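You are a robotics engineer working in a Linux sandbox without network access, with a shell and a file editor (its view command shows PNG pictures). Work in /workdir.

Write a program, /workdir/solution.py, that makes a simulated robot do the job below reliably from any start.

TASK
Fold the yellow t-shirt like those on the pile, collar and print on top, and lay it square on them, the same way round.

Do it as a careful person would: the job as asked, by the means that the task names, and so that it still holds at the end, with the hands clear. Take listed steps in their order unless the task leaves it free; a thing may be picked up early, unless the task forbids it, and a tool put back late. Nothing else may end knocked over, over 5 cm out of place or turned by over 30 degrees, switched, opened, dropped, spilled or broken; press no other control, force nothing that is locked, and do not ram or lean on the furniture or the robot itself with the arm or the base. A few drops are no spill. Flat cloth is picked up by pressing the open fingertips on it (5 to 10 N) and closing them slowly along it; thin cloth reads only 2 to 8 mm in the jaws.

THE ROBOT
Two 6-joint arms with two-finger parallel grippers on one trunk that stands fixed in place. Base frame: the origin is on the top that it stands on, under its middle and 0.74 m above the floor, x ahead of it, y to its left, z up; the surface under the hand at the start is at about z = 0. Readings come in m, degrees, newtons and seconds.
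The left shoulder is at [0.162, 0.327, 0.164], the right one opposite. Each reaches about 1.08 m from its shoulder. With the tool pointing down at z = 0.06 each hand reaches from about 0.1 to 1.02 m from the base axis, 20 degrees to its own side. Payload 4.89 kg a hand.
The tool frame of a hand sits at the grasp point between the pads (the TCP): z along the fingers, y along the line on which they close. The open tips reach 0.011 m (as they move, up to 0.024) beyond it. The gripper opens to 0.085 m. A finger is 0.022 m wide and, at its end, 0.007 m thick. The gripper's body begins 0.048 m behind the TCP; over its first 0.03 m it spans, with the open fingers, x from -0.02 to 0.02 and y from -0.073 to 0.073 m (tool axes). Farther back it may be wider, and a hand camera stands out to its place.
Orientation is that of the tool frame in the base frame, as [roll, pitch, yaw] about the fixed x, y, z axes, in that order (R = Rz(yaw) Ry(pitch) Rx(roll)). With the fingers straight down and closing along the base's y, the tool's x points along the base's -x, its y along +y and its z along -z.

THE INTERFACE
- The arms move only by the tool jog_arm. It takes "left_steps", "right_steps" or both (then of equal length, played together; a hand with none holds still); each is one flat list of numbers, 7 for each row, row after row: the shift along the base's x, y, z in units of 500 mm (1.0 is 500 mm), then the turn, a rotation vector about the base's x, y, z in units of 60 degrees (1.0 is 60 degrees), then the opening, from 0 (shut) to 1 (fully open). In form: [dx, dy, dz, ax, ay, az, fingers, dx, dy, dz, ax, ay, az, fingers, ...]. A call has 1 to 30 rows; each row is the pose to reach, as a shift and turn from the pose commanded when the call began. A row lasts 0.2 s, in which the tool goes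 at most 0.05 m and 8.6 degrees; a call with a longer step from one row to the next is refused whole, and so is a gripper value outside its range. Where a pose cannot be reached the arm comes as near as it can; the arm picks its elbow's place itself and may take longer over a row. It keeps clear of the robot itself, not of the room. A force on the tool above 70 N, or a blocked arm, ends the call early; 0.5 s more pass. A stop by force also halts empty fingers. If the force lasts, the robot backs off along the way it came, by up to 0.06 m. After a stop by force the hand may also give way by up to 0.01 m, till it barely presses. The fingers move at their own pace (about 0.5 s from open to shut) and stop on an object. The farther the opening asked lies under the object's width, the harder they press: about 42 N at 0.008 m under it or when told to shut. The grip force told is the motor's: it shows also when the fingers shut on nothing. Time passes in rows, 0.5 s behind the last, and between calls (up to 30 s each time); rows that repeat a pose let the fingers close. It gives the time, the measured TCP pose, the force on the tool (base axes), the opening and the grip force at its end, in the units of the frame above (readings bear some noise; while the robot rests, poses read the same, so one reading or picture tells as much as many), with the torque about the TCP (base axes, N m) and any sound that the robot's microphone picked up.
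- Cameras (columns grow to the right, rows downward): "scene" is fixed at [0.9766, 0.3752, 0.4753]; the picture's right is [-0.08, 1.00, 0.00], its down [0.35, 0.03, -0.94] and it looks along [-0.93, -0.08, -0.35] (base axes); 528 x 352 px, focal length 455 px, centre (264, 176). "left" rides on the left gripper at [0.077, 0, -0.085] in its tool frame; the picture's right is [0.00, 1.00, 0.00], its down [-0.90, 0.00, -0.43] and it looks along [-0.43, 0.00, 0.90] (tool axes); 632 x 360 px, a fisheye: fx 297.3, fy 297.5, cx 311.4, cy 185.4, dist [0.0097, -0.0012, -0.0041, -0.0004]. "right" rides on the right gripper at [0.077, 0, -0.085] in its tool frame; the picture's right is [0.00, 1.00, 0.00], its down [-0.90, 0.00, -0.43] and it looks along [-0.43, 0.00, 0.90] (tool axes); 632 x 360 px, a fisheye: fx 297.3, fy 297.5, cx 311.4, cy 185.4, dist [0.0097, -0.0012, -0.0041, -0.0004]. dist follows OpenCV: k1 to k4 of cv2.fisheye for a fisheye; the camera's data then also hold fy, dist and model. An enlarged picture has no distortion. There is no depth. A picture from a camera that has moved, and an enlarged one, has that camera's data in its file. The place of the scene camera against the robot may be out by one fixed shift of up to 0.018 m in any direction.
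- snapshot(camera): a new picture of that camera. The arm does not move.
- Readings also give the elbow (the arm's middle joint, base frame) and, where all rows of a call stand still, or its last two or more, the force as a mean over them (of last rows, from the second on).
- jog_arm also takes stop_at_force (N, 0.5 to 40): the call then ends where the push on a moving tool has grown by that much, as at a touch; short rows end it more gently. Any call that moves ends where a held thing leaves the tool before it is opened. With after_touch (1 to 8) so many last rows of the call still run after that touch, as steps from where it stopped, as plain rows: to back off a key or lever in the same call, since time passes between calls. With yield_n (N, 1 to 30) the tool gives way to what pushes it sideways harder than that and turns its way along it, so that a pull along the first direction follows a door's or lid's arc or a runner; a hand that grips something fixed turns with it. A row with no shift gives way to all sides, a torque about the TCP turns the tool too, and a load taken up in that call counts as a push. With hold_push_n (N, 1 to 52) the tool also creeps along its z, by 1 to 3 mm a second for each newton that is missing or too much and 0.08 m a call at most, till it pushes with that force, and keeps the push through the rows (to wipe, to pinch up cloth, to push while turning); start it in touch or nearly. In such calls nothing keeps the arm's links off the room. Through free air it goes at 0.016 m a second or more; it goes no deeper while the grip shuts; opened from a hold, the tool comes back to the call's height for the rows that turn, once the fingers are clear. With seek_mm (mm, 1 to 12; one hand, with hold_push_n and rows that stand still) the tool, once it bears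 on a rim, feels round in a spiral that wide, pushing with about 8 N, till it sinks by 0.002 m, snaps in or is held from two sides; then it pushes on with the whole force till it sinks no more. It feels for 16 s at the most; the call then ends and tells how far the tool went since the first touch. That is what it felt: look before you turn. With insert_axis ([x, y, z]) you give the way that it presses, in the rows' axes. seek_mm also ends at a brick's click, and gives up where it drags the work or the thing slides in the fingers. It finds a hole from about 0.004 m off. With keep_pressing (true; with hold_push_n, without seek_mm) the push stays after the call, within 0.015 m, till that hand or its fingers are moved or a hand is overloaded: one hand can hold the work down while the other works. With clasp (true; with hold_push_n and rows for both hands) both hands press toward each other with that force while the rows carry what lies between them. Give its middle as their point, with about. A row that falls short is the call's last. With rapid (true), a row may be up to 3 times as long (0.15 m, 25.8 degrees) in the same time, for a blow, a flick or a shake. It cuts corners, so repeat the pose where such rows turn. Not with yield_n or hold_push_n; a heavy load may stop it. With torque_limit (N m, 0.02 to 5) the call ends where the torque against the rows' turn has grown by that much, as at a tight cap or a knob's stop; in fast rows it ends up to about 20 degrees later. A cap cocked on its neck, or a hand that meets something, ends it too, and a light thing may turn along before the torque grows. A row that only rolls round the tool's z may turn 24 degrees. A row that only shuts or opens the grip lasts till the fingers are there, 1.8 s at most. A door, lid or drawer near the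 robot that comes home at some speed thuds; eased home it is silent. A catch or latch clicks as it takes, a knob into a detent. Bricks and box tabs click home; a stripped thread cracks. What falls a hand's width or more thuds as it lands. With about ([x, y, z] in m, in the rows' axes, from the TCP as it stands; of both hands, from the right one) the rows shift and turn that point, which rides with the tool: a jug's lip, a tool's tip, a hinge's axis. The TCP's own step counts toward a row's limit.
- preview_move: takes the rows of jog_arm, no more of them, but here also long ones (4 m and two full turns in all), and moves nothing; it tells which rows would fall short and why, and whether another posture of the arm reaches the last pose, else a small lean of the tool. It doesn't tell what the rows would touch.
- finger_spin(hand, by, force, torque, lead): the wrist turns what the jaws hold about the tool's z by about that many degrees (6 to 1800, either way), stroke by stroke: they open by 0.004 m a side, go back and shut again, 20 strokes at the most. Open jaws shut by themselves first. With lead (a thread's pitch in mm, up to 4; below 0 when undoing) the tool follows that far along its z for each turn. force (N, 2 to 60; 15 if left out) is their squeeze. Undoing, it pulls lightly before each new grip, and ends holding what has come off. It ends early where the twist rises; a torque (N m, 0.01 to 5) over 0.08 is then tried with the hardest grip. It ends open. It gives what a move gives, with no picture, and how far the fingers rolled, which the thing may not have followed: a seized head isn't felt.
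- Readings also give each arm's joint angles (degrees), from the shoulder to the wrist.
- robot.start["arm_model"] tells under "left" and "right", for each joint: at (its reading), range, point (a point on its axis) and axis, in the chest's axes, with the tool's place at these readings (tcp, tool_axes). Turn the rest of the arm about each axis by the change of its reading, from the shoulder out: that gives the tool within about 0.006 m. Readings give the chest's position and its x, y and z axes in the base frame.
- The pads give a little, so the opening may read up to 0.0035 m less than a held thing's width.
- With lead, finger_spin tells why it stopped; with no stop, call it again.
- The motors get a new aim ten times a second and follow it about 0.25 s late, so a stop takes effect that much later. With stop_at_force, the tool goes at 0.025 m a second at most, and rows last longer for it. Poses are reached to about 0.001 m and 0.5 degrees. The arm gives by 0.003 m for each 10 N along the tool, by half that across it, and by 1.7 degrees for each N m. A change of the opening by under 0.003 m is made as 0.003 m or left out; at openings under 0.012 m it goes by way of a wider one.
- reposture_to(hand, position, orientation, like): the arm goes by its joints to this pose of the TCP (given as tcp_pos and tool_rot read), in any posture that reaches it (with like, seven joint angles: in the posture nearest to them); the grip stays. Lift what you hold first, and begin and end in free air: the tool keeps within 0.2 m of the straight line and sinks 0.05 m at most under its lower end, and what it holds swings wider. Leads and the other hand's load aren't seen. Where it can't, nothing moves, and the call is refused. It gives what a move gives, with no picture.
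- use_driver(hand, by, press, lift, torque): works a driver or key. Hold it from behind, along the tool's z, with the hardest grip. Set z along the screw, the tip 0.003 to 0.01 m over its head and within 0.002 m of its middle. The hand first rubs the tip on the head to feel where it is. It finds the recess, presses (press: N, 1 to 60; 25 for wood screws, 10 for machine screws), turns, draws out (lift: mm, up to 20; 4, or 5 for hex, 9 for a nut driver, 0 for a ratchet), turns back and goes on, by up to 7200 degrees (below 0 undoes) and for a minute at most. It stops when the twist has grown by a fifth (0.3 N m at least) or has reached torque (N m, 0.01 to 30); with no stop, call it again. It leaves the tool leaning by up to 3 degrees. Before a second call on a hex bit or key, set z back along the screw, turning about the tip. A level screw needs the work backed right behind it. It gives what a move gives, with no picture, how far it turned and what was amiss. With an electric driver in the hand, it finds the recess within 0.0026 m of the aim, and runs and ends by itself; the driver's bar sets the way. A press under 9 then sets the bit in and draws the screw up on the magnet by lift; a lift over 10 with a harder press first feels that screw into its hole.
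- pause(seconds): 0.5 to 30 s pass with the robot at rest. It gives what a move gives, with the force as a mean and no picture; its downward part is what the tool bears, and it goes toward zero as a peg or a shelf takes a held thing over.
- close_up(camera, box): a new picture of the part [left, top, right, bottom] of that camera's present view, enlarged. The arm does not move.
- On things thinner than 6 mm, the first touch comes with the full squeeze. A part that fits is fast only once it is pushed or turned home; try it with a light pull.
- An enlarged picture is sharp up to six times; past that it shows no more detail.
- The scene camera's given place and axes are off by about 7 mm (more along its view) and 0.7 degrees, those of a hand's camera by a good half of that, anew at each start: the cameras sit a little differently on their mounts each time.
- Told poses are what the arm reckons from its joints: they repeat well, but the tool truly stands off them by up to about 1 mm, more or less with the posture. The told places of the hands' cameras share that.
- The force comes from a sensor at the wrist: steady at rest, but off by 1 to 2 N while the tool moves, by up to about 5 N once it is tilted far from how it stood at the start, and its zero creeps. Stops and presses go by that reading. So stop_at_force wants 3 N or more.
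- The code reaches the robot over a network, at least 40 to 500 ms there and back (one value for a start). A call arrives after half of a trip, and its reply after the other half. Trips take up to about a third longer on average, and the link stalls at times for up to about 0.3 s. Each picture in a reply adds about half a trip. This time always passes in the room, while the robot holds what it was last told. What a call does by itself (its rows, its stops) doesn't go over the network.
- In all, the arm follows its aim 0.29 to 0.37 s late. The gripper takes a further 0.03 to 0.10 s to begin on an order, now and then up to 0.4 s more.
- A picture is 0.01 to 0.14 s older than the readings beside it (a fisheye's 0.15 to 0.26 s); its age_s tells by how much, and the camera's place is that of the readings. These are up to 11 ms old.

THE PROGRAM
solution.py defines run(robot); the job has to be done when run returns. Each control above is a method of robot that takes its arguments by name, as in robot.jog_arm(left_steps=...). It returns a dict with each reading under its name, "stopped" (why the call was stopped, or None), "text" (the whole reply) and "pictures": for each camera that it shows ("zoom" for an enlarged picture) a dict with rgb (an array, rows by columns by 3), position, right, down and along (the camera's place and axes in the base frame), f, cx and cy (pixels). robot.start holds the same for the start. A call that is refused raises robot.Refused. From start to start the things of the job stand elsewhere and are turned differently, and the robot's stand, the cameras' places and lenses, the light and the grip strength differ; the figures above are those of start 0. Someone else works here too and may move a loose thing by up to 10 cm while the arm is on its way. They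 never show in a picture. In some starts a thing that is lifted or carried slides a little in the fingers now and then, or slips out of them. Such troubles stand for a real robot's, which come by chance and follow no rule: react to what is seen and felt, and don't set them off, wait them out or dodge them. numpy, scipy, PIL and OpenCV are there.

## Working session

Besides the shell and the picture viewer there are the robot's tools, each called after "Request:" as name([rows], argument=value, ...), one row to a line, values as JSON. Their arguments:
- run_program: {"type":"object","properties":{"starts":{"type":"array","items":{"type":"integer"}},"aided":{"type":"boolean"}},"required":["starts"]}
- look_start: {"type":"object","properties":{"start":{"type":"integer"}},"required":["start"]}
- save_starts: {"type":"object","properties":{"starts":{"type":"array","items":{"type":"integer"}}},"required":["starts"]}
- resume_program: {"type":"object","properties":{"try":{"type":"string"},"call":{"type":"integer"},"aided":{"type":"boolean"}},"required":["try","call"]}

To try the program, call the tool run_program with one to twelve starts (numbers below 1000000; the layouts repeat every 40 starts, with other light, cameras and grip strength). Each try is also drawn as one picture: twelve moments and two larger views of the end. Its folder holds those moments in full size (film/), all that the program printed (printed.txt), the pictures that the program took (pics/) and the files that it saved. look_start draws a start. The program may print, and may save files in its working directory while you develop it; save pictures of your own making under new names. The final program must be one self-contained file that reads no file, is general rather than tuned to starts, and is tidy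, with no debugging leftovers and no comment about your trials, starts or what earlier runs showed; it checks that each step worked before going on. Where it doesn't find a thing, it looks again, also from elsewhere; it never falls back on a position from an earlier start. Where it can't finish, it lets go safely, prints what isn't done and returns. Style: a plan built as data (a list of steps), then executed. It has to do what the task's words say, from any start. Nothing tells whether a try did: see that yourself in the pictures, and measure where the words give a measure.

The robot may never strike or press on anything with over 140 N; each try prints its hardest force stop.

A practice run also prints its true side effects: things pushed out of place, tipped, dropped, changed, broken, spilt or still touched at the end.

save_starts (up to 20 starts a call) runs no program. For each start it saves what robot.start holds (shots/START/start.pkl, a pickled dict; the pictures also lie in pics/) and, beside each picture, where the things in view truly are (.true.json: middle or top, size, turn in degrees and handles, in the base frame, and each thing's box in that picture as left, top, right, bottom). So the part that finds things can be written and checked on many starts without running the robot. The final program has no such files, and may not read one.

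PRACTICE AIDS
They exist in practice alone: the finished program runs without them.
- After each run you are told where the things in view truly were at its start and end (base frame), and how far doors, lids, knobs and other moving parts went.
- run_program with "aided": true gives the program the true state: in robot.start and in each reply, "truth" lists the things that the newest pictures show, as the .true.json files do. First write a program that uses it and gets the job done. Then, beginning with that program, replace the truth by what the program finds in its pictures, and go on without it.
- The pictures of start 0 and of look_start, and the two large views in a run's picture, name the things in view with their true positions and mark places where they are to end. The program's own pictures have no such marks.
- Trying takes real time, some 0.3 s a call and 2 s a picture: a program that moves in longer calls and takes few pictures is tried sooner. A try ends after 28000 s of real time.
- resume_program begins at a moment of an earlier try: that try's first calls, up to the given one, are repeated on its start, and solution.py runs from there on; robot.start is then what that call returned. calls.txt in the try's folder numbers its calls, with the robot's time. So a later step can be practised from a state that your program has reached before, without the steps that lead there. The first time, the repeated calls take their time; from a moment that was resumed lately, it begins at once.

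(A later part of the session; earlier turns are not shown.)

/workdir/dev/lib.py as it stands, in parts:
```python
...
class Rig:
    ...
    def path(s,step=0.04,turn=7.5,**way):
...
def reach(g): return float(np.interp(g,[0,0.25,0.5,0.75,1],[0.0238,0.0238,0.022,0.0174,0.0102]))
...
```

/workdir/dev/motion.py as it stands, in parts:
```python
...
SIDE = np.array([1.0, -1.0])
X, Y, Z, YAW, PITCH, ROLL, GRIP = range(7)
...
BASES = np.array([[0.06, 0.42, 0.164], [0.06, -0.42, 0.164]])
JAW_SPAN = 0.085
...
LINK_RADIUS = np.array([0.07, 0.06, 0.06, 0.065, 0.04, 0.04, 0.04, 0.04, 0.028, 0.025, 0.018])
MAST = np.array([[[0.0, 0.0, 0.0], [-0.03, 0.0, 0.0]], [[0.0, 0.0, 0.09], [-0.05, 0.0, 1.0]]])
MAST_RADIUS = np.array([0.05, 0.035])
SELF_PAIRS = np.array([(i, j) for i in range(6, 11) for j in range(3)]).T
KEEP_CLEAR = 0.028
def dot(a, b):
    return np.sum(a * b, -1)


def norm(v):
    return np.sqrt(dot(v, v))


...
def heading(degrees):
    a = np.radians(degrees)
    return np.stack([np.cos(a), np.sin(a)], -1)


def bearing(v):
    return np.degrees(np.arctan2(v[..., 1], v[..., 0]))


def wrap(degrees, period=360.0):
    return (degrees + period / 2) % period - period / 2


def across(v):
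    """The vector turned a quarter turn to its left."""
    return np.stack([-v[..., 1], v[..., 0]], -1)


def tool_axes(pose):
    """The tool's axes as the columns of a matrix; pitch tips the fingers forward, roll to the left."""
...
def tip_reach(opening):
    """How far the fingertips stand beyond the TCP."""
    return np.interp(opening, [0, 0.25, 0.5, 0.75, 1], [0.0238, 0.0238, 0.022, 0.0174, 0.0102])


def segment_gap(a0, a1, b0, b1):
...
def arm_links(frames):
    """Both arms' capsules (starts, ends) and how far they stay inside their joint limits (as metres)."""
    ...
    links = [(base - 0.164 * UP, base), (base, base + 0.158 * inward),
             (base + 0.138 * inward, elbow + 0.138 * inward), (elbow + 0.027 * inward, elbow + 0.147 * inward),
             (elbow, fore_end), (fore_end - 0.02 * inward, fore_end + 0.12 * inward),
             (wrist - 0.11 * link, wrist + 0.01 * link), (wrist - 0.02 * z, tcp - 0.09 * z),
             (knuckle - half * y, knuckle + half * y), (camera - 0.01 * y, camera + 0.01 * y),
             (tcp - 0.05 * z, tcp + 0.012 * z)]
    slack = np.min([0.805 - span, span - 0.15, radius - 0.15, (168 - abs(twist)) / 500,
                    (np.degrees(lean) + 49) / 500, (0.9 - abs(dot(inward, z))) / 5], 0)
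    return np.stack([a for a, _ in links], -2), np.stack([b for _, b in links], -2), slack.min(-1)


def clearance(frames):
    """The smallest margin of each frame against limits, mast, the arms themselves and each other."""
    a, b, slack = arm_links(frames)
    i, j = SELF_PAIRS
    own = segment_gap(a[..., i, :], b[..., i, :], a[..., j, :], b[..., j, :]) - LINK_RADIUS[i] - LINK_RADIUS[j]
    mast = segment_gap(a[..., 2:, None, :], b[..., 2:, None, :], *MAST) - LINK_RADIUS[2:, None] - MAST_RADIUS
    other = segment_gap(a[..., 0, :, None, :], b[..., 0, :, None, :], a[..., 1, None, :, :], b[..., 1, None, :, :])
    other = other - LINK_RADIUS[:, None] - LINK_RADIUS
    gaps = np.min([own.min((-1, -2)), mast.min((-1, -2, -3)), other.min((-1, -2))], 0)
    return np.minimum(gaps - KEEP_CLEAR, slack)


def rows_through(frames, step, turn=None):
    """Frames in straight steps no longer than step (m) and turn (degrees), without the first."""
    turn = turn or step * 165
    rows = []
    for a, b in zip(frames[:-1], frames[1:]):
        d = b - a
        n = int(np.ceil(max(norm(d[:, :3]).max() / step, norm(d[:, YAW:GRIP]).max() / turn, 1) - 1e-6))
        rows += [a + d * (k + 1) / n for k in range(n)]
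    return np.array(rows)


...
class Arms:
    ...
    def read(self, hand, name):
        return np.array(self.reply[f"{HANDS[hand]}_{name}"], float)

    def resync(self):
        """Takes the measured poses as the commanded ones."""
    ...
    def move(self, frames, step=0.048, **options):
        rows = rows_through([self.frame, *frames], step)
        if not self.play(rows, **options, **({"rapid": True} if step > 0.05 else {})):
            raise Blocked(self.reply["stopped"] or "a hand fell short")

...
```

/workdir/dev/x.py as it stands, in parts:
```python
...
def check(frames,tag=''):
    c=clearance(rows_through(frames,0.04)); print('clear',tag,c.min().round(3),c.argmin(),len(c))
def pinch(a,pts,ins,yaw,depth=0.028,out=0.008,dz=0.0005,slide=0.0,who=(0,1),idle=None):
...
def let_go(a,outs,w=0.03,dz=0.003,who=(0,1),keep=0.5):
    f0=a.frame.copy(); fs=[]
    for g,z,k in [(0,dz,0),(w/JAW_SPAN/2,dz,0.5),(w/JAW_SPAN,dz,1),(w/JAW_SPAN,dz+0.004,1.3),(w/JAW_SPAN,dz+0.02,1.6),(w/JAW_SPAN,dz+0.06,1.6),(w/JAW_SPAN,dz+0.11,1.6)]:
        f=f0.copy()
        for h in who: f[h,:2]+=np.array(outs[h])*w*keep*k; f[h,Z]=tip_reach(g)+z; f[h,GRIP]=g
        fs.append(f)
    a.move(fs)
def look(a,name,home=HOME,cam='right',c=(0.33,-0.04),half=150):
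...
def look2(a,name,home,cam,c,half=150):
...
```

View /workdir/dev/v.png

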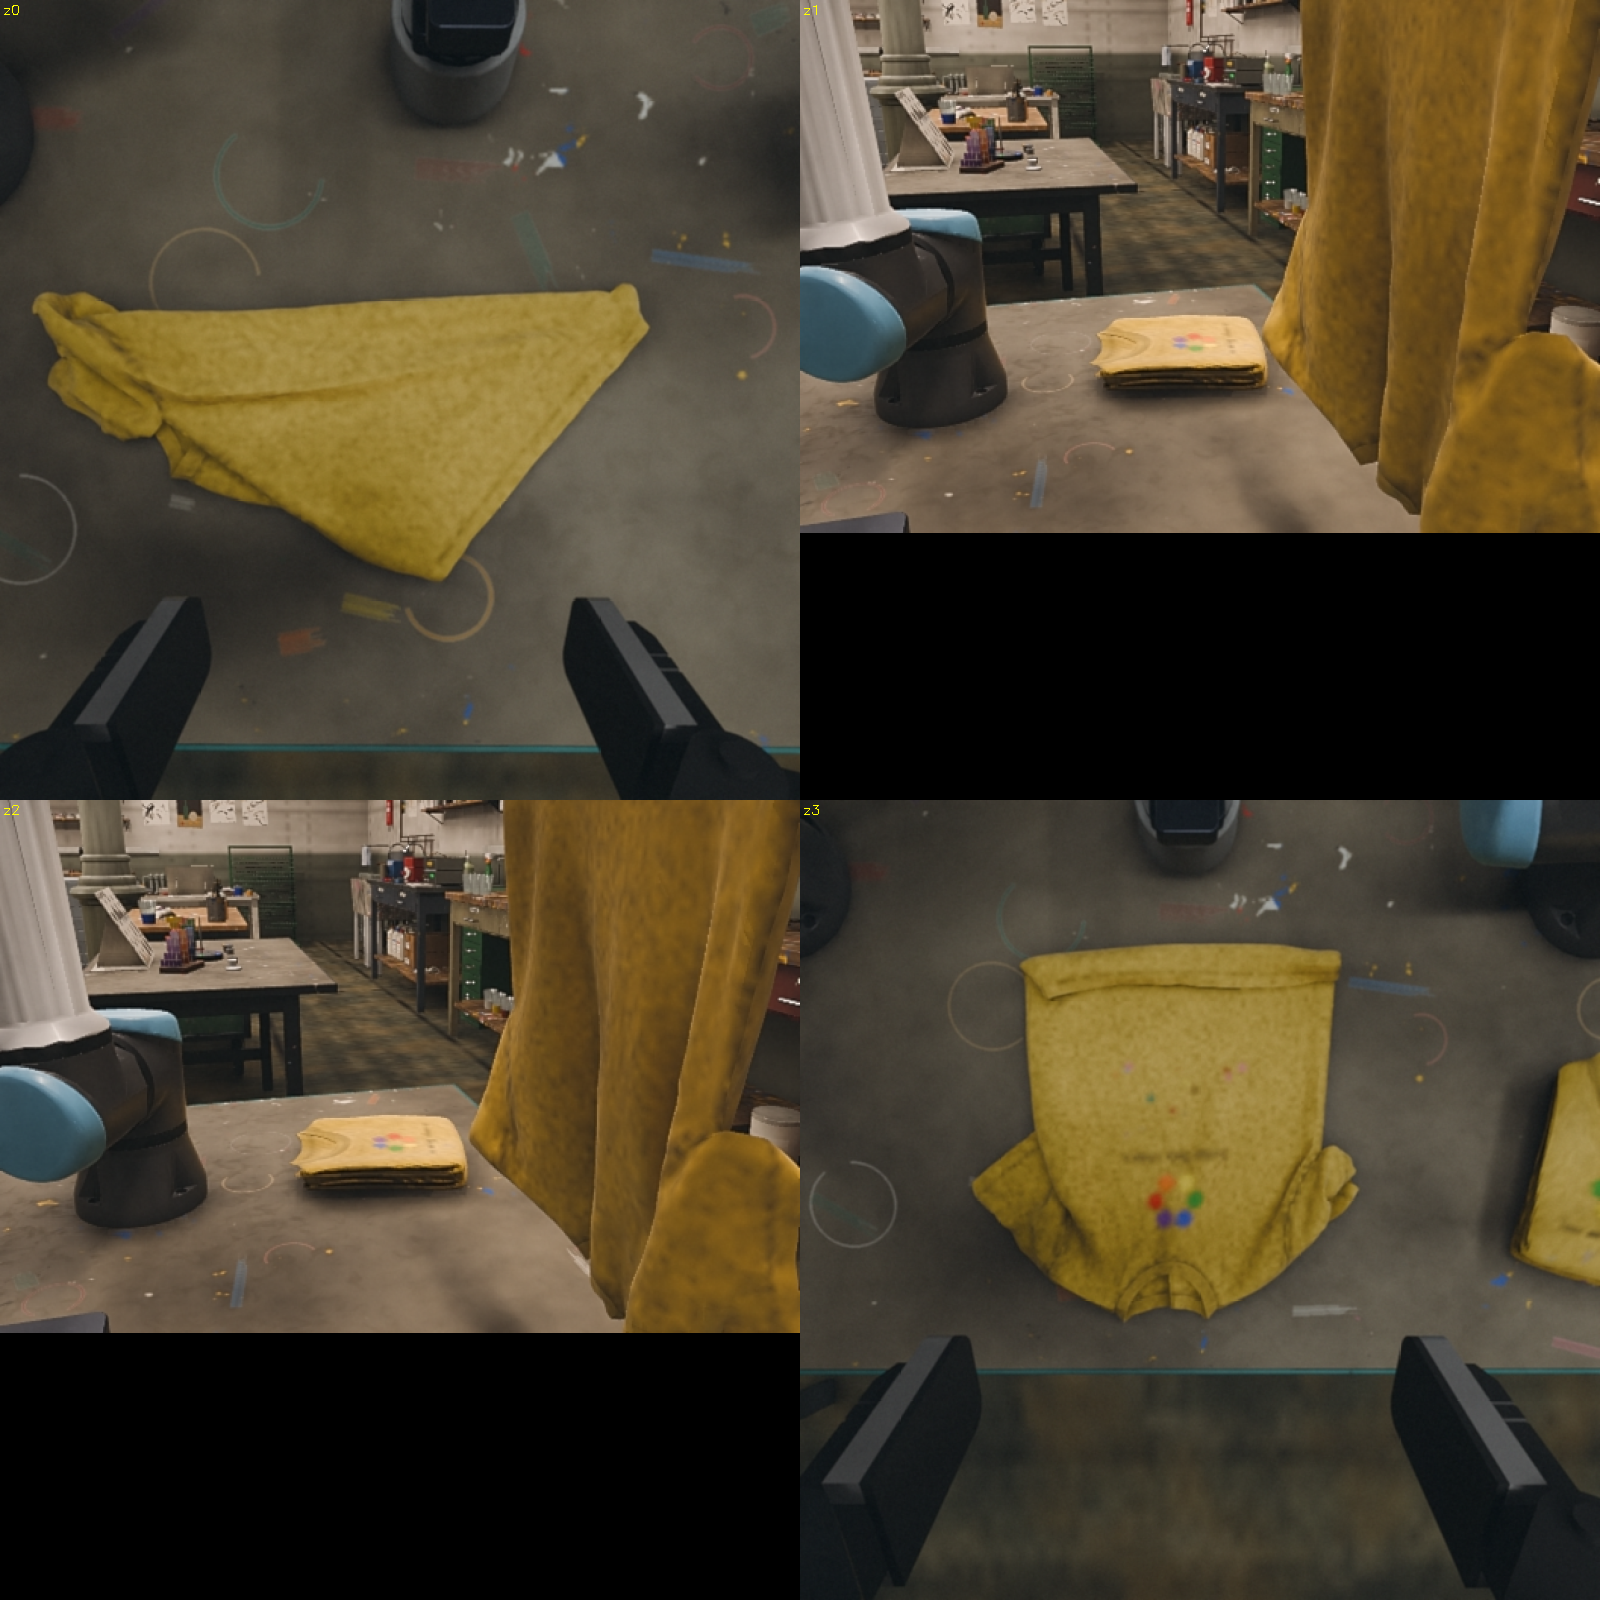

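```bash
cd /workdir; cat > dev/mont.py <<'E'
import sys,glob,cv2,numpy as np,os
cols,w=int(sys.argv[1]),int(sys.argv[2]); ims=[]
for pat in sys.argv[3:]:
    for f in sorted(glob.glob(pat)):
        im=cv2.imread(f); s=w/im.shape[1]; im=cv2.resize(im,None,fx=s,fy=s,interpolation=cv2.INTER_AREA if s<1 else cv2.INTER_CUBIC)[:, :w]
        im=np.pad(im,((0,0),(0,w-im.shape[1]),(0,0)))
        cv2.putText(im,f.replace('runs/','').replace('start','').replace('.png','').replace('.jpg','')[-28:],(3,12),0,0.4,(0,255,255),1); ims.append(im)
rows=[]
for i in range(0,len(ims),cols):
    r=ims[i:i+cols]; h=max(m.shape[0] for m in r); r=[np.pad(m,((0,h-m.shape[0]),(0,0),(0,0))) for m in r]
    r=np.hstack(r); rows.append(np.pad(r,((0,0),(0,w*cols-r.shape[1]),(0,0))))
if os.path.exists('/workdir/dev/v.png'): os.remove('/workdir/dev/v.png')
cv2.imwrite('/workdir/dev/v.png',np.vstack(rows))
E
python3 dev/mont.py 2 600 runs/013_start400/b.png 'runs/013_start400/pics/*scene.png'
```

```text
(no output)
```

View /workdir/dev/v.png

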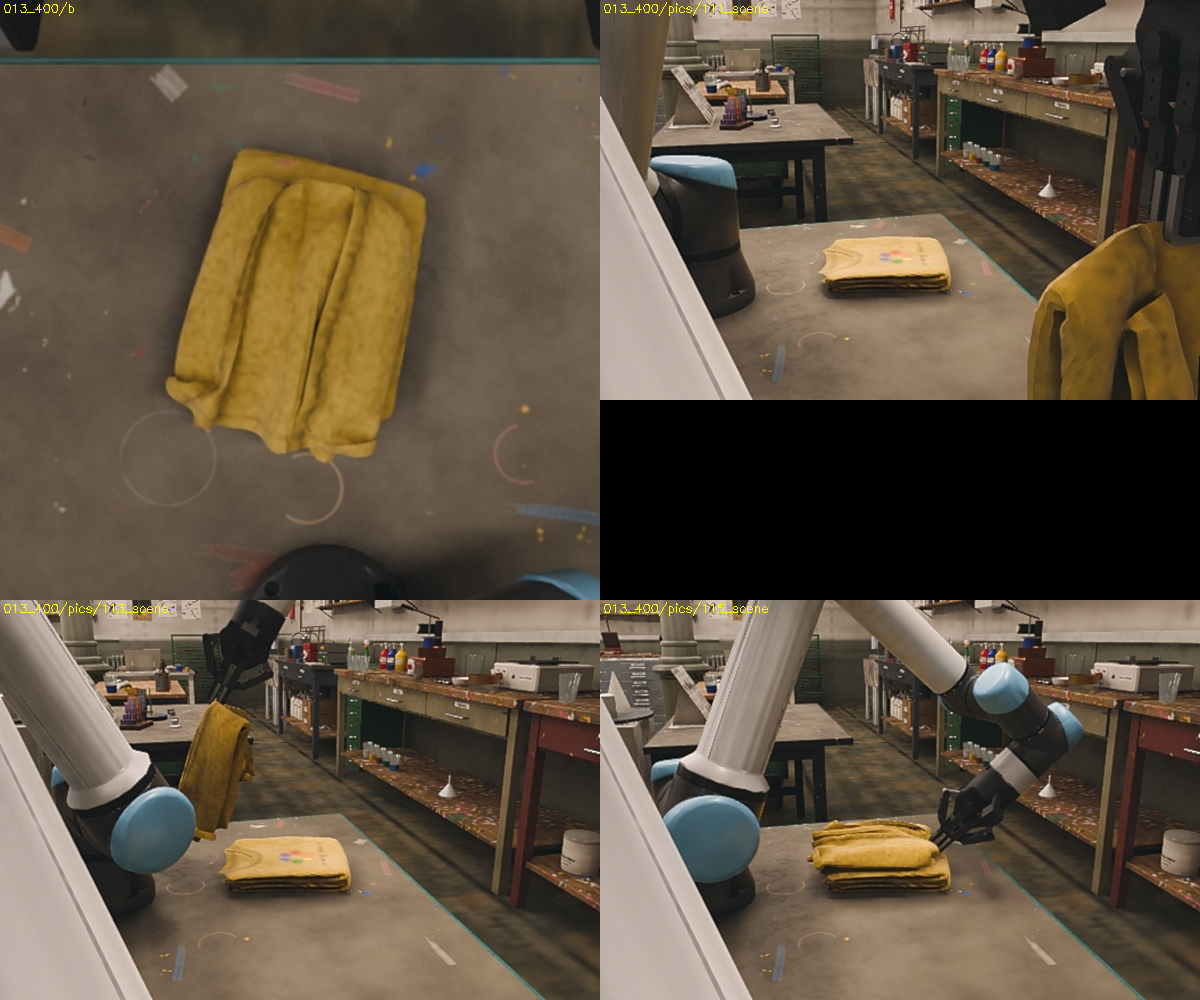

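```bash
cd /workdir; python3 - <<'E'
import cv2,numpy as np
a=cv2.imread('runs/012_start400/b.png')[110:350,70:230]; b=cv2.imread('runs/013_start400/a.png')[110:350,70:230]
cv2.imwrite('dev/v.png',cv2.resize(np.hstack([a,b]),None,fx=3,fy=3,interpolation=cv2.INTER_CUBIC))
E
cat runs/013_start400/calls.txt | tail -22 | cut -c1-200
```

```text
68 154.9 s jog_arm
69 155.3 s snapshot
70 155.8 s close_up
71 158.5 s jog_arm
72 161.1 s jog_arm
73 166.6 s jog_arm
74 169.0 s jog_arm
75 171.4 s jog_arm
76 171.8 s snapshot
77 172.3 s close_up
78 175.0 s jog_arm
79 177.6 s jog_arm
80 181.8 s jog_arm
81 182.2 s snapshot
82 187.2 s jog_arm
83 187.5 s snapshot
84 192.3 s jog_arm
85 192.7 s snapshot
86 195.3 s jog_arm
87 197.5 s jog_arm
88 197.8 s snapshot
89 198.4 s close_up
```

View /workdir/dev/v.png

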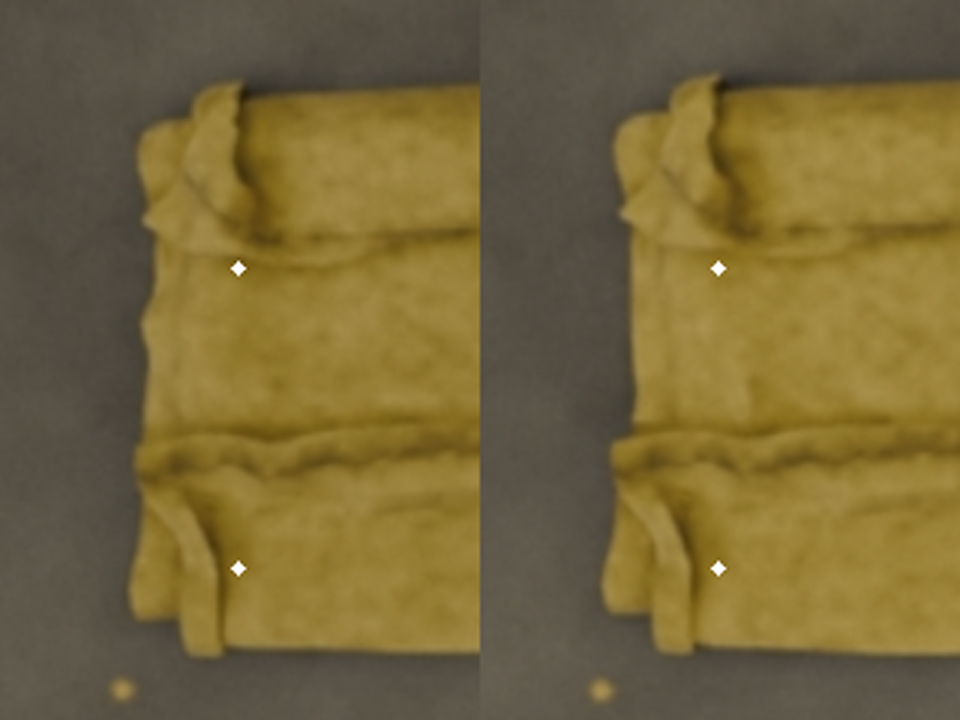

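```bash
cd /workdir; cat > solution.py <<'E'
import sys,os,time; sys.path.insert(0,'/workdir/dev')
from x import *
V=[(0.025,0.007,0.0),(0.025,0.007,0.016),(0.035,-0.004,0.0155),(0.035,0.007,0.03),(0.04,0.007,0.0),(0.03,-0.004,0.0)]
def run(robot):
    n=int(os.path.basename(os.getcwd())[:3]); print('t',time.time()%1e4)
    a=Arms(robot); a.trace=lambda:None; H=np.array([[0.42,0.35,0.52,0,-20,0,1],[0.42,-0.04,0.52,0,-20,0,1.]])
    idle=np.array([[0.42,0.45,0.52,0,-20,0,1],[0.35,-0.5,0.4,0,0,0,1.]])
    spots=[((0.28,0.226),(0,-1),0),((0.44,0.222),(0,-1),0),((0.198,0.12),(1,0),-90),((0.52,0.12),(-1,0),-90),((0.198,0.03),(1,0),-90),((0.522,0.03),(-1,0),-90),((0.36,0.226),(0,-1),0)]
    for i,(p,d,yaw) in enumerate(spots):
        v=V[(i*0+n)%len(V)]
        pinch(a,[p,p],[d,d],[yaw,0],depth=v[0],out=v[1],slide=v[2],who=(0,),idle=idle)
        w=a.read(0,'gripper_width'); F=a.read(0,'wrist_force'); z=a.read(0,'tcp_pos')[2]
        f=a.frame.copy(); f[0,Z]+=0.03; a.move([f]); w2=a.read(0,'gripper_width'); f=f.copy(); f[0,Z]-=0.025; a.move([f])
        print('RES',v,p,w,w2,F,z)
        let_go(a,[-np.array(d)]*2,who=(0,))
    look(a,'a',home=H); print('t',time.time()%1e4)
E
sed -i "s/c=clearance(rows_through(frames,0.04)); print(/c=clearance(rows_through(frames,0.04))\n    if c.min()<0.005: print(/" dev/x.py
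```

```text
(no output)
```

Request:
resume_program(try="runs/011_start400", call=56)

```text
start 400: the program ran to its end; ended at 211 s after 38 calls; force stops 0; side effects: none; picture: runs/014_start400/film.png
truly, at the start (base frame, m): yellow painting t-shirt middle [0.287, 0.199, 0.026], its own corners (two of the hem, then the upper outer ends) [[0.268, 0.201, 0.001], [0.316, 0.155, 0.001], [0.347, 0.127, 0.005], [0.203, 0.252, 0.001]], the middle of its top edge [0.319, 0.089, 0.001], 24% lying open; folded yellow t-shirt middle [0.354, 0.438, 0.031], turned 78.0 degrees; folded yellow t-shirt middle [0.358, 0.449, 0.01], turned 75.0 degrees
truly, at the end (base frame, m): yellow painting t-shirt middle [0.359, 0.035, 0.005], its own corners (two of the hem, then the upper outer ends) [[0.206, 0.263, 0.002], [0.481, 0.235, 0.002], [0.541, -0.055, 0.001], [0.175, -0.042, 0.001]], the middle of its top edge [0.363, -0.164, 0.002], 92% lying open
t 7328.636116027832
RES (0.035, -0.004, 0.0155) (0.28, 0.226) 0.0038 0.0038 [ 2.1 -0.4  5.6] 0.0266
RES (0.035, -0.004, 0.0155) (0.44, 0.222) 0.0066 0.0066 [ 0.1 -2.4  8.6] 0.0263
RES (0.035, -0.004, 0.0155) (0.198, 0.12) 0.0024 0.0024 [-2.9  4.1 22. ] 0.0261
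RES (0.035, -0.004, 0.0155) (0.52, 0.12) 0.0021 0.0021 [-2.2 -1.4  8.5] 0.0263
RES (0.035, -0.004, 0.0155) (0.198, 0.03) 0.0035 0.0035 [1.4 0.5 9.2] 0.0261
RES (0.035, -0.004, 0.0155) (0.522, 0.03) 0.0021 0.0021 [-1.5  0.1  8.6] 0.0265
RES (0.035, -0.004, 0.0155) (0.36, 0.226) 0.0024 0.0024 [ 0.5 -0.4  6.2] 0.0266
t 7660.450015544891
```

Request:
resume_program(try="runs/011_start400", call=56)

```text
start 400: the program ran to its end; ended at 200 s after 38 calls; force stops 0; side effects: none; picture: runs/015_start400/film.png
truly, at the start (base frame, m): yellow painting t-shirt middle [0.287, 0.199, 0.026], its own corners (two of the hem, then the upper outer ends) [[0.268, 0.201, 0.001], [0.316, 0.155, 0.001], [0.347, 0.127, 0.005], [0.203, 0.252, 0.001]], the middle of its top edge [0.319, 0.089, 0.001], 24% lying open; folded yellow t-shirt middle [0.354, 0.438, 0.031], turned 78.0 degrees; folded yellow t-shirt middle [0.358, 0.449, 0.01], turned 75.0 degrees
truly, at the end (base frame, m): yellow painting t-shirt middle [0.35, 0.055, 0.004], its own corners (two of the hem, then the upper outer ends) [[0.209, 0.287, 0.002], [0.473, 0.236, 0.002], [0.546, -0.042, 0.002], [0.156, -0.015, 0.001]], the middle of its top edge [0.348, -0.143, 0.002], 93% lying open
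t 7707.017041921616
RES (0.035, 0.007, 0.03) (0.28, 0.226) 0.0038 0.0038 [ 0.  -3.2  9.1] 0.0264
RES (0.035, 0.007, 0.03) (0.44, 0.222) 0.0046 0.0046 [-0.8 -3.5  7.6] 0.0263
RES (0.035, 0.007, 0.03) (0.198, 0.12) 0.0032 0.0032 [ 2.9 -0.8  8.2] 0.0261
RES (0.035, 0.007, 0.03) (0.52, 0.12) 0.0 0.0 [-2.9 -0.2  8. ] 0.026
RES (0.035, 0.007, 0.03) (0.198, 0.03) 0.0035 0.0035 [2.7 0.  7.9] 0.0263
RES (0.035, 0.007, 0.03) (0.522, 0.03) 0.0 0.0 [-2.  -0.2  5.3] 0.0259
RES (0.035, 0.007, 0.03) (0.36, 0.226) 0.0038 0.0038 [ 0.1 -3.4  6.4] 0.0268
t 7887.601380825043
```

Request:
resume_program(try="runs/011_start400", call=56)

```text
start 400: the program ran to its end; ended at 200 s after 38 calls; force stops 0; side effects: none; picture: runs/016_start400/film.png
truly, at the start (base frame, m): yellow painting t-shirt middle [0.287, 0.199, 0.026], its own corners (two of the hem, then the upper outer ends) [[0.268, 0.201, 0.001], [0.316, 0.155, 0.001], [0.347, 0.127, 0.005], [0.203, 0.252, 0.001]], the middle of its top edge [0.319, 0.089, 0.001], 24% lying open; folded yellow t-shirt middle [0.354, 0.438, 0.031], turned 78.0 degrees; folded yellow t-shirt middle [0.358, 0.449, 0.01], turned 75.0 degrees
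truly, at the end (base frame, m): yellow painting t-shirt middle [0.359, 0.014, 0.005], its own corners (two of the hem, then the upper outer ends) [[0.208, 0.239, 0.002], [0.478, 0.226, 0.002], [0.537, -0.064, 0.001], [0.178, -0.057, 0.001]], the middle of its top edge [0.367, -0.183, 0.002], 88% lying open
t 7930.009038448334
RES (0.04, 0.007, 0.0) (0.28, 0.226) 0.0046 0.0046 [ 1.  -0.6  3.6] 0.0269
RES (0.04, 0.007, 0.0) (0.44, 0.222) 0.0035 0.0035 [-1.8  2.1  9. ] 0.0262
RES (0.04, 0.007, 0.0) (0.198, 0.12) 0.0032 0.0032 [-3.2 -0.7 10.1] 0.0265
RES (0.04, 0.007, 0.0) (0.52, 0.12) 0.0028 0.0024 [ 2.1 -0.5  7.5] 0.0265
RES (0.04, 0.007, 0.0) (0.198, 0.03) 0.0028 0.0028 [-1.7  0.   6. ] 0.0261
RES (0.04, 0.007, 0.0) (0.522, 0.03) 0.0024 0.0024 [2.1 0.1 5.2] 0.0266
RES (0.04, 0.007, 0.0) (0.36, 0.226) 0.0038 0.0038 [-1.2  1.2  7.5] 0.0263
t 8116.0778687000275
```

```bash
cd /workdir; cp runs/013_start400/solution.py solution.py; sed -i 's/d=0.025/d=0.035/; s/depth=0.03,out=0.01/depth=0.038,out=0.008/; s/-0.008-L/-0.016-L/g' solution.py; python3 - <<'E'
s=open('/workdir/solution.py').read()
s=s.replace("    look(a,'a',home=H)","    robot.snapshot(camera='scene'); look(a,'a',home=H)")
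open('/workdir/solution.py','w').write(s)
E
```

```text
(no output)
```

Request:
resume_program(try="runs/012_start400", call=70, aided=true)

```text
start 400: the program ran to its end; ended at 199 s after 20 calls; force stops 0; side effects: none; picture: runs/017_start400/film.png
truly, at the start (base frame, m): yellow painting t-shirt middle [0.287, 0.199, 0.026], its own corners (two of the hem, then the upper outer ends) [[0.268, 0.201, 0.001], [0.316, 0.155, 0.001], [0.347, 0.127, 0.005], [0.203, 0.252, 0.001]], the middle of its top edge [0.319, 0.089, 0.001], 24% lying open; folded yellow t-shirt middle [0.354, 0.438, 0.031], turned 78.0 degrees; folded yellow t-shirt middle [0.358, 0.449, 0.01], turned 75.0 degrees
truly, at the end (base frame, m): yellow painting t-shirt middle [0.34, 0.438, 0.058], its own corners (two of the hem, then the upper outer ends) [[0.249, 0.41, 0.045], [0.337, 0.459, 0.043], [0.252, 0.536, 0.021], [0.266, 0.357, 0.042]], the middle of its top edge [0.263, 0.429, 0.044], 28% lying open
  [0s t=158.4] l:[0.366, 0.214, 0.061] F[0.0, -0.1, 0.3] w0.042 g0.0 r:[0.35, -0.5, 0.4] F[0.3, 0.2, 0.0] w0.0851 g0.0 
  [12s t=161.1] l:[0.369, 0.193, 0.027] F[0.3, 3.2, 9.9] w0.0028 g37.7 r:[0.35, -0.5, 0.4] F[0.0, 0.3, 0.4] w0.0851 g0.0 
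  [47s t=166.4] l:[0.367, -0.161, 0.046] F[-0.1, 0.4, 2.7] w0.0028 g37.2 r:[0.35, -0.5, 0.4] F[0.1, 0.5, 0.3] w0.0851 g0.0 
  [59s t=168.8] l:[0.367, -0.201, 0.164] F[0.3, 0.2, 2.3] w0.0252 g0.0 r:[0.35, -0.5, 0.4] F[0.5, 0.5, 0.1] w0.0851 g0.0 
  [63s t=171.7] l:[0.42, 0.35, 0.519] F[0.9, 0.9, -0.6] w0.0851 g0.0 r:[0.42, -0.04, 0.52] F[-0.7, 0.5, -0.9] w0.0851 g0.0 
a [[0.326, -0.185, 0.008], [0.413, -0.077, 0.058], [0.416, -0.076, 0.019], [0.342, -0.07, 0.011]] 0.28 neck [0.364, -0.188, 0.002] top 0.068
  [67s t=175.4] l:[0.37, 0.007, 0.061] F[0.4, -0.3, 0.8] w0.0458 g0.1 r:[0.35, -0.501, 0.401] F[-0.1, 0.0, 0.4] w0.0851 g0.0 
  [79s t=178.0] l:[0.37, -0.016, 0.028] F[0.9, 3.5, 11.6] w0.0046 g38.0 r:[0.349, -0.5, 0.4] F[0.2, 0.1, 0.4] w0.0851 g0.1 
  [106s t=182.2] l:[0.369, -0.211, 0.323] F[-0.1, 0.2, -0.7] w0.0046 g37.9 r:[0.35, -0.499, 0.4] F[0.3, -0.1, 0.2] w0.0851 g0.1 
  [142s t=187.8] l:[0.258, 0.458, 0.32] F[1.7, 1.0, -0.5] w0.0046 g37.9 r:[0.35, -0.499, 0.4] F[-0.2, -0.5, 0.0] w0.0851 g0.0 
  [181s t=192.9] l:[0.454, 0.417, 0.067] F[1.3, 2.3, 4.1] w0.0046 g37.7 r:[0.35, -0.499, 0.4] F[-0.2, -0.5, 0.0] w0.0851 g0.1 
  [200s t=195.9] l:[0.492, 0.408, 0.186] F[1.9, 2.1, -1.3] w0.0248 g0.1 r:[0.35, -0.499, 0.4] F[0.0, -0.5, -0.1] w0.0851 g0.1 
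  [202s t=198.2] l:[0.419, 0.44, 0.52] F[0.8, 0.7, -0.4] w0.0847 g0.0 r:[0.42, -0.199, 0.52] F[-0.8, -0.1, -0.9] w0.0851 g0.0 
b {'name': 'yellow painting t-shirt', 'centre': [0.34, 0.438, 0.058], 'corners': [[0.235, 0.363, 0.039], [0.416, 0.356, 0.053], [0.433, 0.506, 0.047], [0.262, 0.548, 0.019]], 'top_z': 0.088, 'own_corners': [[0.249, 0.41, 0.045], [0.337, 0.459, 0.043], [0.252, 0.536, 0.021], [0.266, 0.357, 0.042]], 'lies_open': 0.28, 'neck': [0.263, 0.429, 0.044]}
```

```bash
cd /workdir; python3 dev/mont.py 3 520 runs/017_start400/[ab].png 'runs/017_start400/pics/*scene.png'
```

```text
(no output)
```

View /workdir/dev/v.png

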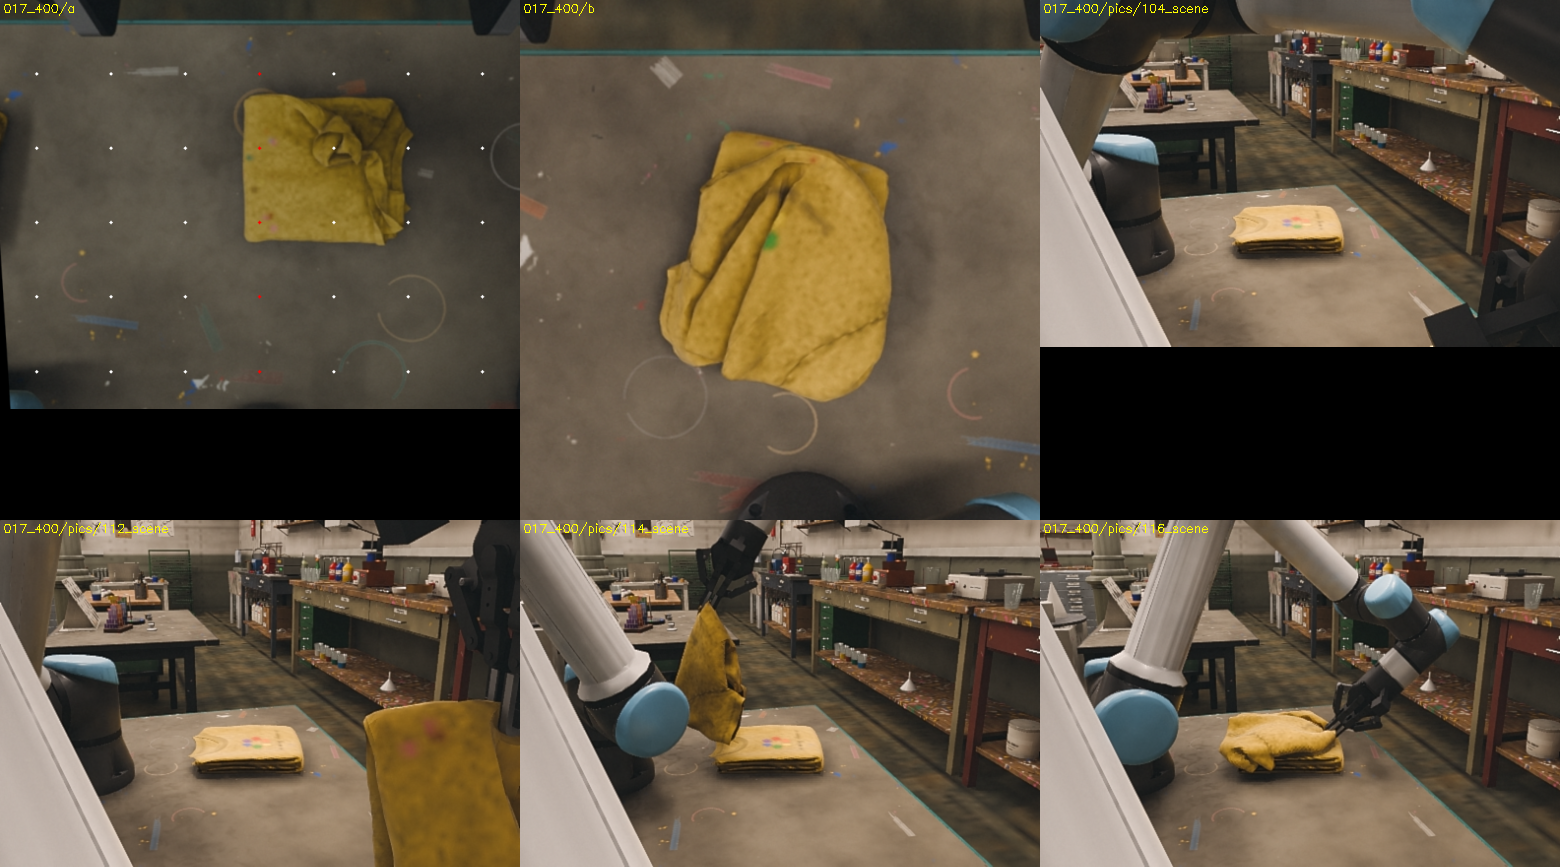

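```bash
cd /workdir; python3 - <<'E'
s=open('dev/motion.py').read()
s=s.replace('''    return np.stack([a for a, _ in links], -2), np.stack([b for _, b in links], -2), slack.min(-1)
''','''    return np.stack([a for a, _ in links], -2), np.stack([b for _, b in links], -2), slack
''')
a=s.index('def clearance'); b=s.index('def rows_through')
s=s[:a]+'''def margins(frames):
    """For each frame the room that the left arm has, that the right arm has, and that is left between them."""
    a, b, slack = arm_links(frames)
    i, j = SELF_PAIRS
    own = segment_gap(a[..., i, :], b[..., i, :], a[..., j, :], b[..., j, :]) - LINK_RADIUS[i] - LINK_RADIUS[j]
    mast = segment_gap(a[..., 2:, None, :], b[..., 2:, None, :], *MAST) - LINK_RADIUS[2:, None] - MAST_RADIUS
    table = np.minimum(a, b)[..., 4:10, 2] - LINK_RADIUS[4:10]
    other = segment_gap(a[..., 0, :, None, :], b[..., 0, :, None, :], a[..., 1, None, :, :], b[..., 1, None, :, :])
    other = (other - LINK_RADIUS[:, None] - LINK_RADIUS).min((-1, -2))
    alone = np.min([slack, own.min(-1) - KEEP_CLEAR, mast.min((-1, -2)) - KEEP_CLEAR, table.min(-1) - 0.01], 0)
    return np.concatenate([alone, other[..., None] - KEEP_CLEAR], -1)


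def clearance(frames):
    return margins(frames).min(-1)


'''+s[b:]
open('dev/motion.py','w').write(s)
E
cat > dev/stroke.py <<'E'
from motion import *
from itertools import product

# ---------------------------------------------------------------- strokes
# A stroke is a list of marks. A mark says for one or two grips where the fingertips are, which way the outer
# finger lies from the inner one (facing), how far the fingers lean that way, their gap, and how far they may tilt.
FACING, LEAN, GAP, FREE = 3, 4, 5, 6
TILTS = np.array(list(product((0, -12, 12, -24, 24, -36, 36, -48, 48), (0, -15, 15, -30, 30, -45, 45))), float)
PARKED = np.array([[0.30, 0.62, 0.42, 30, 0, 0, 1], [0.30, -0.62, 0.42, -30, 0, 0, 1]], float)


def mark(places, height, facing, lean=0.0, gap=0.0, free=48.0):
    m = np.zeros((len(places), 7))
    m[:, :2] = places
    for column, value in zip((Z, FACING, LEAN, GAP, FREE), (height, facing, lean, gap, free)):
        m[:, column] = value
    return m


def hand_poses(marks, turn, tilts):
    """The poses that put a hand's lowest fingertip on the marks, with the hand turned by a multiple of 180 degrees."""
    shape = np.broadcast_shapes(marks.shape[:-1], tilts.shape[:-1], np.shape(turn))
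    pose = np.zeros(shape + (7,))
    pose[..., YAW] = marks[..., FACING] - 90 + turn
    pose[..., PITCH] = tilts[..., 0]
    pose[..., ROLL] = (marks[..., LEAN] + tilts[..., 1]) * np.cos(np.radians(turn))
    pose[..., GRIP] = marks[..., GAP] / JAW_SPAN
    axes = tool_axes(pose)
    pose[..., :3] = marks[..., :3] - axes[..., 2] * tip_reach(pose[..., GRIP])[..., None]
    pose[..., Z] += 0.009 * abs(axes[..., 2, 0]) + (marks[..., GAP] / 2 + 0.004) * abs(axes[..., 2, 1])
    return pose


def hand_turns(marks, hand):
    """The two half-turn choices that keep a hand's last joint nearest to the middle of its range."""
    wish = bearing(marks[..., :2] - BASES[hand, :2]) + 20 * SIDE[hand] - (marks[..., FACING] - 90)
    low = np.floor((wish.max(-1) + wish.min(-1)) / 360) * 180
    return low, low + 180


def crowding(frames):
    return (np.maximum(0.015 - margins(frames), 0) ** 2).sum(-1) * 1e4


def best_tilts(frames, hand, marks, turn):
    """Dynamic programming over the tilts of one hand along a stroke, with the other hand's poses as they are."""
    options = np.repeat(frames[:, None], len(TILTS), 1)
    options[:, :, hand] = hand_poses(marks[:, None], turn, TILTS)
    free = marks[:, FREE, None]
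    banned = (abs(TILTS[:, 0]) > free) | (abs(TILTS[:, 1]) > 3 * (free - 24)) & (TILTS[:, 1] != 0)
    cost = crowding(options) + dot(TILTS, TILTS) / free ** 2 * 0.3 + 1e6 * banned
    change = ((TILTS[:, None] - TILTS) ** 2).sum(-1) * 2e-5
    lengths = norm(np.diff(marks[:, :3], axis=0)) + 1e-4
    total, came_from = cost[0], []
    for length, here in zip(lengths, cost[1:]):
        ways = total[:, None] + change * (1 / length + 1e3 * (length < 0.02))
        came_from.append(ways.argmin(0))
        total = ways.min(0) + here
    picks = [total.argmin()]
    for back in came_from[::-1]:
        picks.insert(0, back[picks[0]])
    return options[np.arange(len(picks)), picks]


def upright_ways(stroke):
    """Every choice of hands and half turns for a stroke, as (hands, turns, frames), with untilted hands."""
    for hands in ((0, 1), (1, 0)) if stroke.shape[-2] == 2 else ((0,), (1,)):
        for turns in product(*[hand_turns(stroke[..., k, :], h) for k, h in enumerate(hands)]):
            frames = np.zeros(stroke.shape[:-2] + (2, 7)) + PARKED
            for k, h in enumerate(hands):
                frames[..., h, :] = hand_poses(stroke[..., k, :], np.asarray(turns[k])[..., None], np.zeros(2))
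            yield hands, turns, frames


def ways_to_do(stroke):
    """The ways to do a stroke as (cost, hands, frames), the easiest first."""
    ways = []
    for hands, turns, frames in upright_ways(stroke):
        if clearance(frames).min() < 0.012:
            for k in list(range(len(hands))) * len(hands):
                frames = best_tilts(frames, hands[k], stroke[:, k], turns[k])
        rows = rows_through(frames, 0.06)
        tilt = np.mean(frames[..., PITCH] ** 2) / 400
        ways.append((crowding(rows).max() + tilt, hands, frames))
    return sorted(ways, key=lambda way: way[0])


def pinch_marks(edges, facing, depth=0.034, outside=0.005, height=0.0):
    """Marks that come down across an edge and shut toward the inner finger, which stays where it lands."""
    inner = edges - heading(facing) * np.reshape(depth, (-1, 1))
    wide = np.asarray(depth) + outside

    def at(share, z, free=24):
        gap = wide * share
        return mark(inner + heading(facing) * np.reshape(gap / 2, (-1, 1)), height + z, facing, 0, gap, free)
    return [at(1, 0.12, 36), at(1, 0.04), at(1, 0.012)] + [at(share, 0.0005) for share in (1, 0.8, 0.6, 0.4, 0.2, 0, 0)]


def release_marks(held, way):
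    """Marks that open a little and draw the fingers off the cloth along the way given."""
    marks = []
    for along, up, gap in ((0.003, 0.001, 0.012), (0.007, 0.002, 0.024), (0.014, 0.005, 0.024), (0.03, 0.02, 0.024),
                           (0.04, 0.06, 0.024), (0.04, 0.12, 0.024)):
        marks.append(mark(held[:, :2] + heading(way) * along, held[:, Z] + up, held[:, FACING], held[:, LEAN], gap, 36))
    return marks


def turn_over_marks(held, reach, land, lean=30.0, arch=0.8):
    """Marks that carry the held edge over in an arch, inward by twice the reach."""
    inward = -heading(held[:, FACING]) * np.reshape(reach, (-1, 1))
    return [mark(held[:, :2] + inward * (1 - np.cos(t)), arch * np.asarray(reach) * np.sin(t) + land * t / np.pi,
                 held[:, FACING], lean * max(2 * t / np.pi - 1, 0), free=36)
            for t in np.radians([20, 45, 70, 90, 110, 135, 160, 180])]
E
cat > dev/t3.py <<'E'
import sys,time; sys.path.insert(0,'/workdir/dev')
from stroke import *
np.set_printoptions(precision=2,suppress=True,linewidth=160)
def half():
    m=pinch_marks(np.array([[0.298,0.228],[0.44,0.226]]),np.array([90.,90]))
    m+=turn_over_marks(m[-1],0.173,0.02); m+=release_marks(m[-1],np.array([-90.,-90])); return np.array(m)
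def carry(pile,cdir,edge=np.array([[0.30,0.022],[0.44,0.022]]),f=90.,L=0.19,top=0.042,lean=40):
    m=pinch_marks(edge,np.array([f,f])); h=m[-1]; inn=-heading(f)
    for t in np.radians([20,45,70,90]): m.append(mark(h[:,:2]+inn*L*(1-np.cos(t)),L*np.sin(t),f))
    c=heading(cdir); mid=m[-1][:,:2].mean(0); off=h[:,:2]-h[:,:2].mean(0); half_=dot(off,across(heading(f))); turn=wrap(cdir-f)
    end=pile-c*(0.112-0.025); start=end+c*(L+0.015); hi=top+L+0.05
    for s in np.linspace(0,1,6):
        g=f+turn*s; m.append(mark(mid+(start-mid)*s+half_[:,None]*across(heading(g)),hi,g))
    g=f+turn; o=half_[:,None]*across(c)
    for t in np.radians([0,15,30,45,60,75,90]):
        m.append(mark(start+(end-start)*np.sin(t)+o,top+0.008+(L+0.005)*np.cos(t)*(1-0.1*np.sin(t)),g,lean*t/np.pi*2,free=48 if t<1.2 else 36))
    m+=release_marks(m[-1],np.array([g+180,g+180])); return np.array(m)
if __name__=='__main__':
  for st in (half(),carry(np.array([0.354,0.438]),168)):
    t=time.time(); W=ways_to_do(st); print(time.time()-t,[(round(w[0],2),w[1],clearance(w[2]).min().round(3)) for w in W])
    f=W[0][2]; print(np.c_[f[:,0,:6],f[:,1,:6],margins(f)*100][::3])
E
python3 dev/t3.py
```

```text
1.572117567062378 [(np.float64(0.62), (0, 1), np.float64(0.012)), (np.float64(0.72), (1, 0), np.float64(0.015)), (np.float64(3.13), (0, 1), np.float64(-0.001)), (np.float64(3.49), (1, 0), np.float64(-0.003)), (np.float64(3.56), (0, 1), np.float64(-0.003)), (np.float64(3.63), (1, 0), np.float64(-0.003)), (np.float64(5.5), (0, 1), np.float64(-0.005)), (np.float64(5.92), (1, 0), np.float64(-0.006))]
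[[  0.29   0.21   0.14   0.    12.     0.     0.44   0.21   0.14   0.   -12.     0.     3.93   9.58   2.52]
 [  0.29   0.21   0.02   0.    12.     0.     0.44   0.21   0.02   0.   -12.     0.     1.22   4.49   2.52]
 [  0.29   0.2    0.03   0.    12.     0.     0.44   0.2    0.03   0.   -12.     0.     2.09   4.63   2.58]
 [  0.29   0.19   0.03   0.    12.     0.     0.44   0.19   0.03   0.   -12.     0.     2.65   4.63   2.58]
 [  0.29   0.08   0.16   0.    24.     0.     0.44   0.08   0.16   0.     0.     0.     7.7   11.43   2.08]
 [  0.29  -0.11   0.14   0.    24.    15.     0.44  -0.11   0.14   0.     0.    15.     8.62  10.15   2.09]
 [  0.29  -0.15   0.05   0.    24.     0.     0.44  -0.17   0.05   0.     0.    30.     5.08   4.63   2.8 ]
 [  0.29  -0.18   0.07   0.    24.     0.     0.44  -0.2    0.07   0.     0.    30.     4.64   6.63   1.58]]
2.2148420810699463 [(np.float64(0.4), (1, 0), np.float64(0.013)), (np.float64(0.69), (1, 0), np.float64(0.016)), (np.float64(22.74), (0, 1), np.float64(-0.026)), (np.float64(23.23), (0, 1), np.float64(-0.026)), (np.float64(63.72), (1, 0), np.float64(-0.064)), (np.float64(64.45), (1, 0), np.float64(-0.064)), (np.float64(88.57), (0, 1), np.float64(-0.078)), (np.float64(88.6), (0, 1), np.float64(-0.078))]
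[[   0.44    0.01    0.14 -180.      0.     -0.      0.29    0.01    0.14    0.     24.      0.      4.31    8.37    5.22]
 [   0.44    0.01    0.02 -180.      0.     -0.      0.29    0.01    0.02    0.     24.      0.      4.31    4.13    5.22]
 [   0.44   -0.      0.02 -180.      0.     -0.      0.29   -0.      0.03    0.     24.      0.      4.51    4.27    5.42]
 [   0.44   -0.01    0.02 -180.      0.     -0.      0.29   -0.01    0.03    0.     24.      0.      4.63    4.27    5.52]
 [   0.44   -0.14    0.2  -180.      0.     -0.      0.3    -0.14    0.2     0.     12.      0.      6.45    5.5     2.16]
 [   0.41   -0.05    0.31 -164.4     0.     -0.      0.27   -0.09    0.31   15.6    12.      0.      8.73    5.43    4.35]
 [   0.3     0.39    0.31 -117.6     0.    -15.      0.24    0.26    0.31   62.4    12.     15.      3.7    10.09    3.16]
 [   0.31    0.52    0.26 -102.      0.     -6.67    0.28    0.38    0.26   78.     12.     21.67    2.82    3.33    4.52]
 [   0.44    0.49    0.16 -102.      0.    -26.67    0.41    0.35    0.16   78.     12.     26.67    9.42    5.83    5.41]
 [   0.47    0.48    0.08 -102.      0.    -40.      0.44    0.34    0.08   78.     12.     40.      6.53    4.62    5.57]
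 [   0.5     0.48    0.1  -102.      0.    -40.      0.47    0.34    0.1    78.     12.     40.      8.57    2.97    5.56]]
```

```bash
cd /workdir; cat >> dev/stroke.py <<'E'


def duration(frames):
    d = np.diff(frames, axis=0)
    return np.maximum(norm(d[..., :3]), norm(d[..., YAW:GRIP]) / 165).max(-1).sum()


def route(start, goal):
    """The quickest clear way through free air from one frame to another, as a list of frames."""
    random = np.random.default_rng(0)
    routes = [[goal]]
    for _ in range(150):
        stops = []
        for _ in range(random.integers(1, 3)):
            stop = start + (goal - start) * random.choice([0, 0.5, 1], (2, 1))
            for h in np.flatnonzero(random.random(2) < 0.5):
                azimuth = SIDE[h] * random.uniform(-60, 30)
                stop[h, :3] = [*BASES[h, :2] + heading(azimuth) * random.uniform(0.3, 0.5), random.uniform(0.15, 0.45)]
                stop[h, PITCH:GRIP] = 0
            stops.append(stop)
        routes.append(stops + [goal])
    routes.sort(key=lambda r: duration([start] + r) + 0.05 * len(r))
    enough = min(0.005, clearance(np.array([start, goal])).min() - 0.002)
    rooms = []
    for r in routes:
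        rooms.append(clearance(rows_through([start] + r, 0.04)).min())
        if rooms[-1] >= enough:
            return r
    return routes[np.argmax(rooms)]
E
cat >> dev/x.py <<'E'
from stroke import *
def do(a,st,pauses=(),step=0.03):
    W=ways_to_do(st); print('ways',[(round(float(w[0]),2),w[1]) for w in W[:3]]); f=W[0][2]
    a.move(route(a.frame,f[0])+[f[1]],0.09); a.resync()
    a.move(f[2:10]); k=10
    for p in pauses:
        a.move(f[k:p],step); k=p; a.robot.snapshot(camera='scene')
    a.move(f[k:],step)
E
cat > solution.py <<'E'
import sys,os; sys.path.insert(0,'/workdir/dev')
from x import *
import t3
def run(robot):
    a=Arms(robot); H=np.array([[0.42,0.35,0.52,0,-20,0,1],[0.42,-0.04,0.52,0,-20,0,1.]])
    do(a,t3.half())
    a.move(route(a.frame,H),0.1); look(a,'a',home=H)
    do(a,t3.carry(np.array([0.354,0.438]),168),pauses=(20,23,27))
    H[0,1]=0.44; H[1,1]=-0.2
    a.move(route(a.frame,H),0.1); look2(a,'b',H,'left',[0.354,0.438]); robot.snapshot(camera='scene')
E
```

```text
(no output)
```

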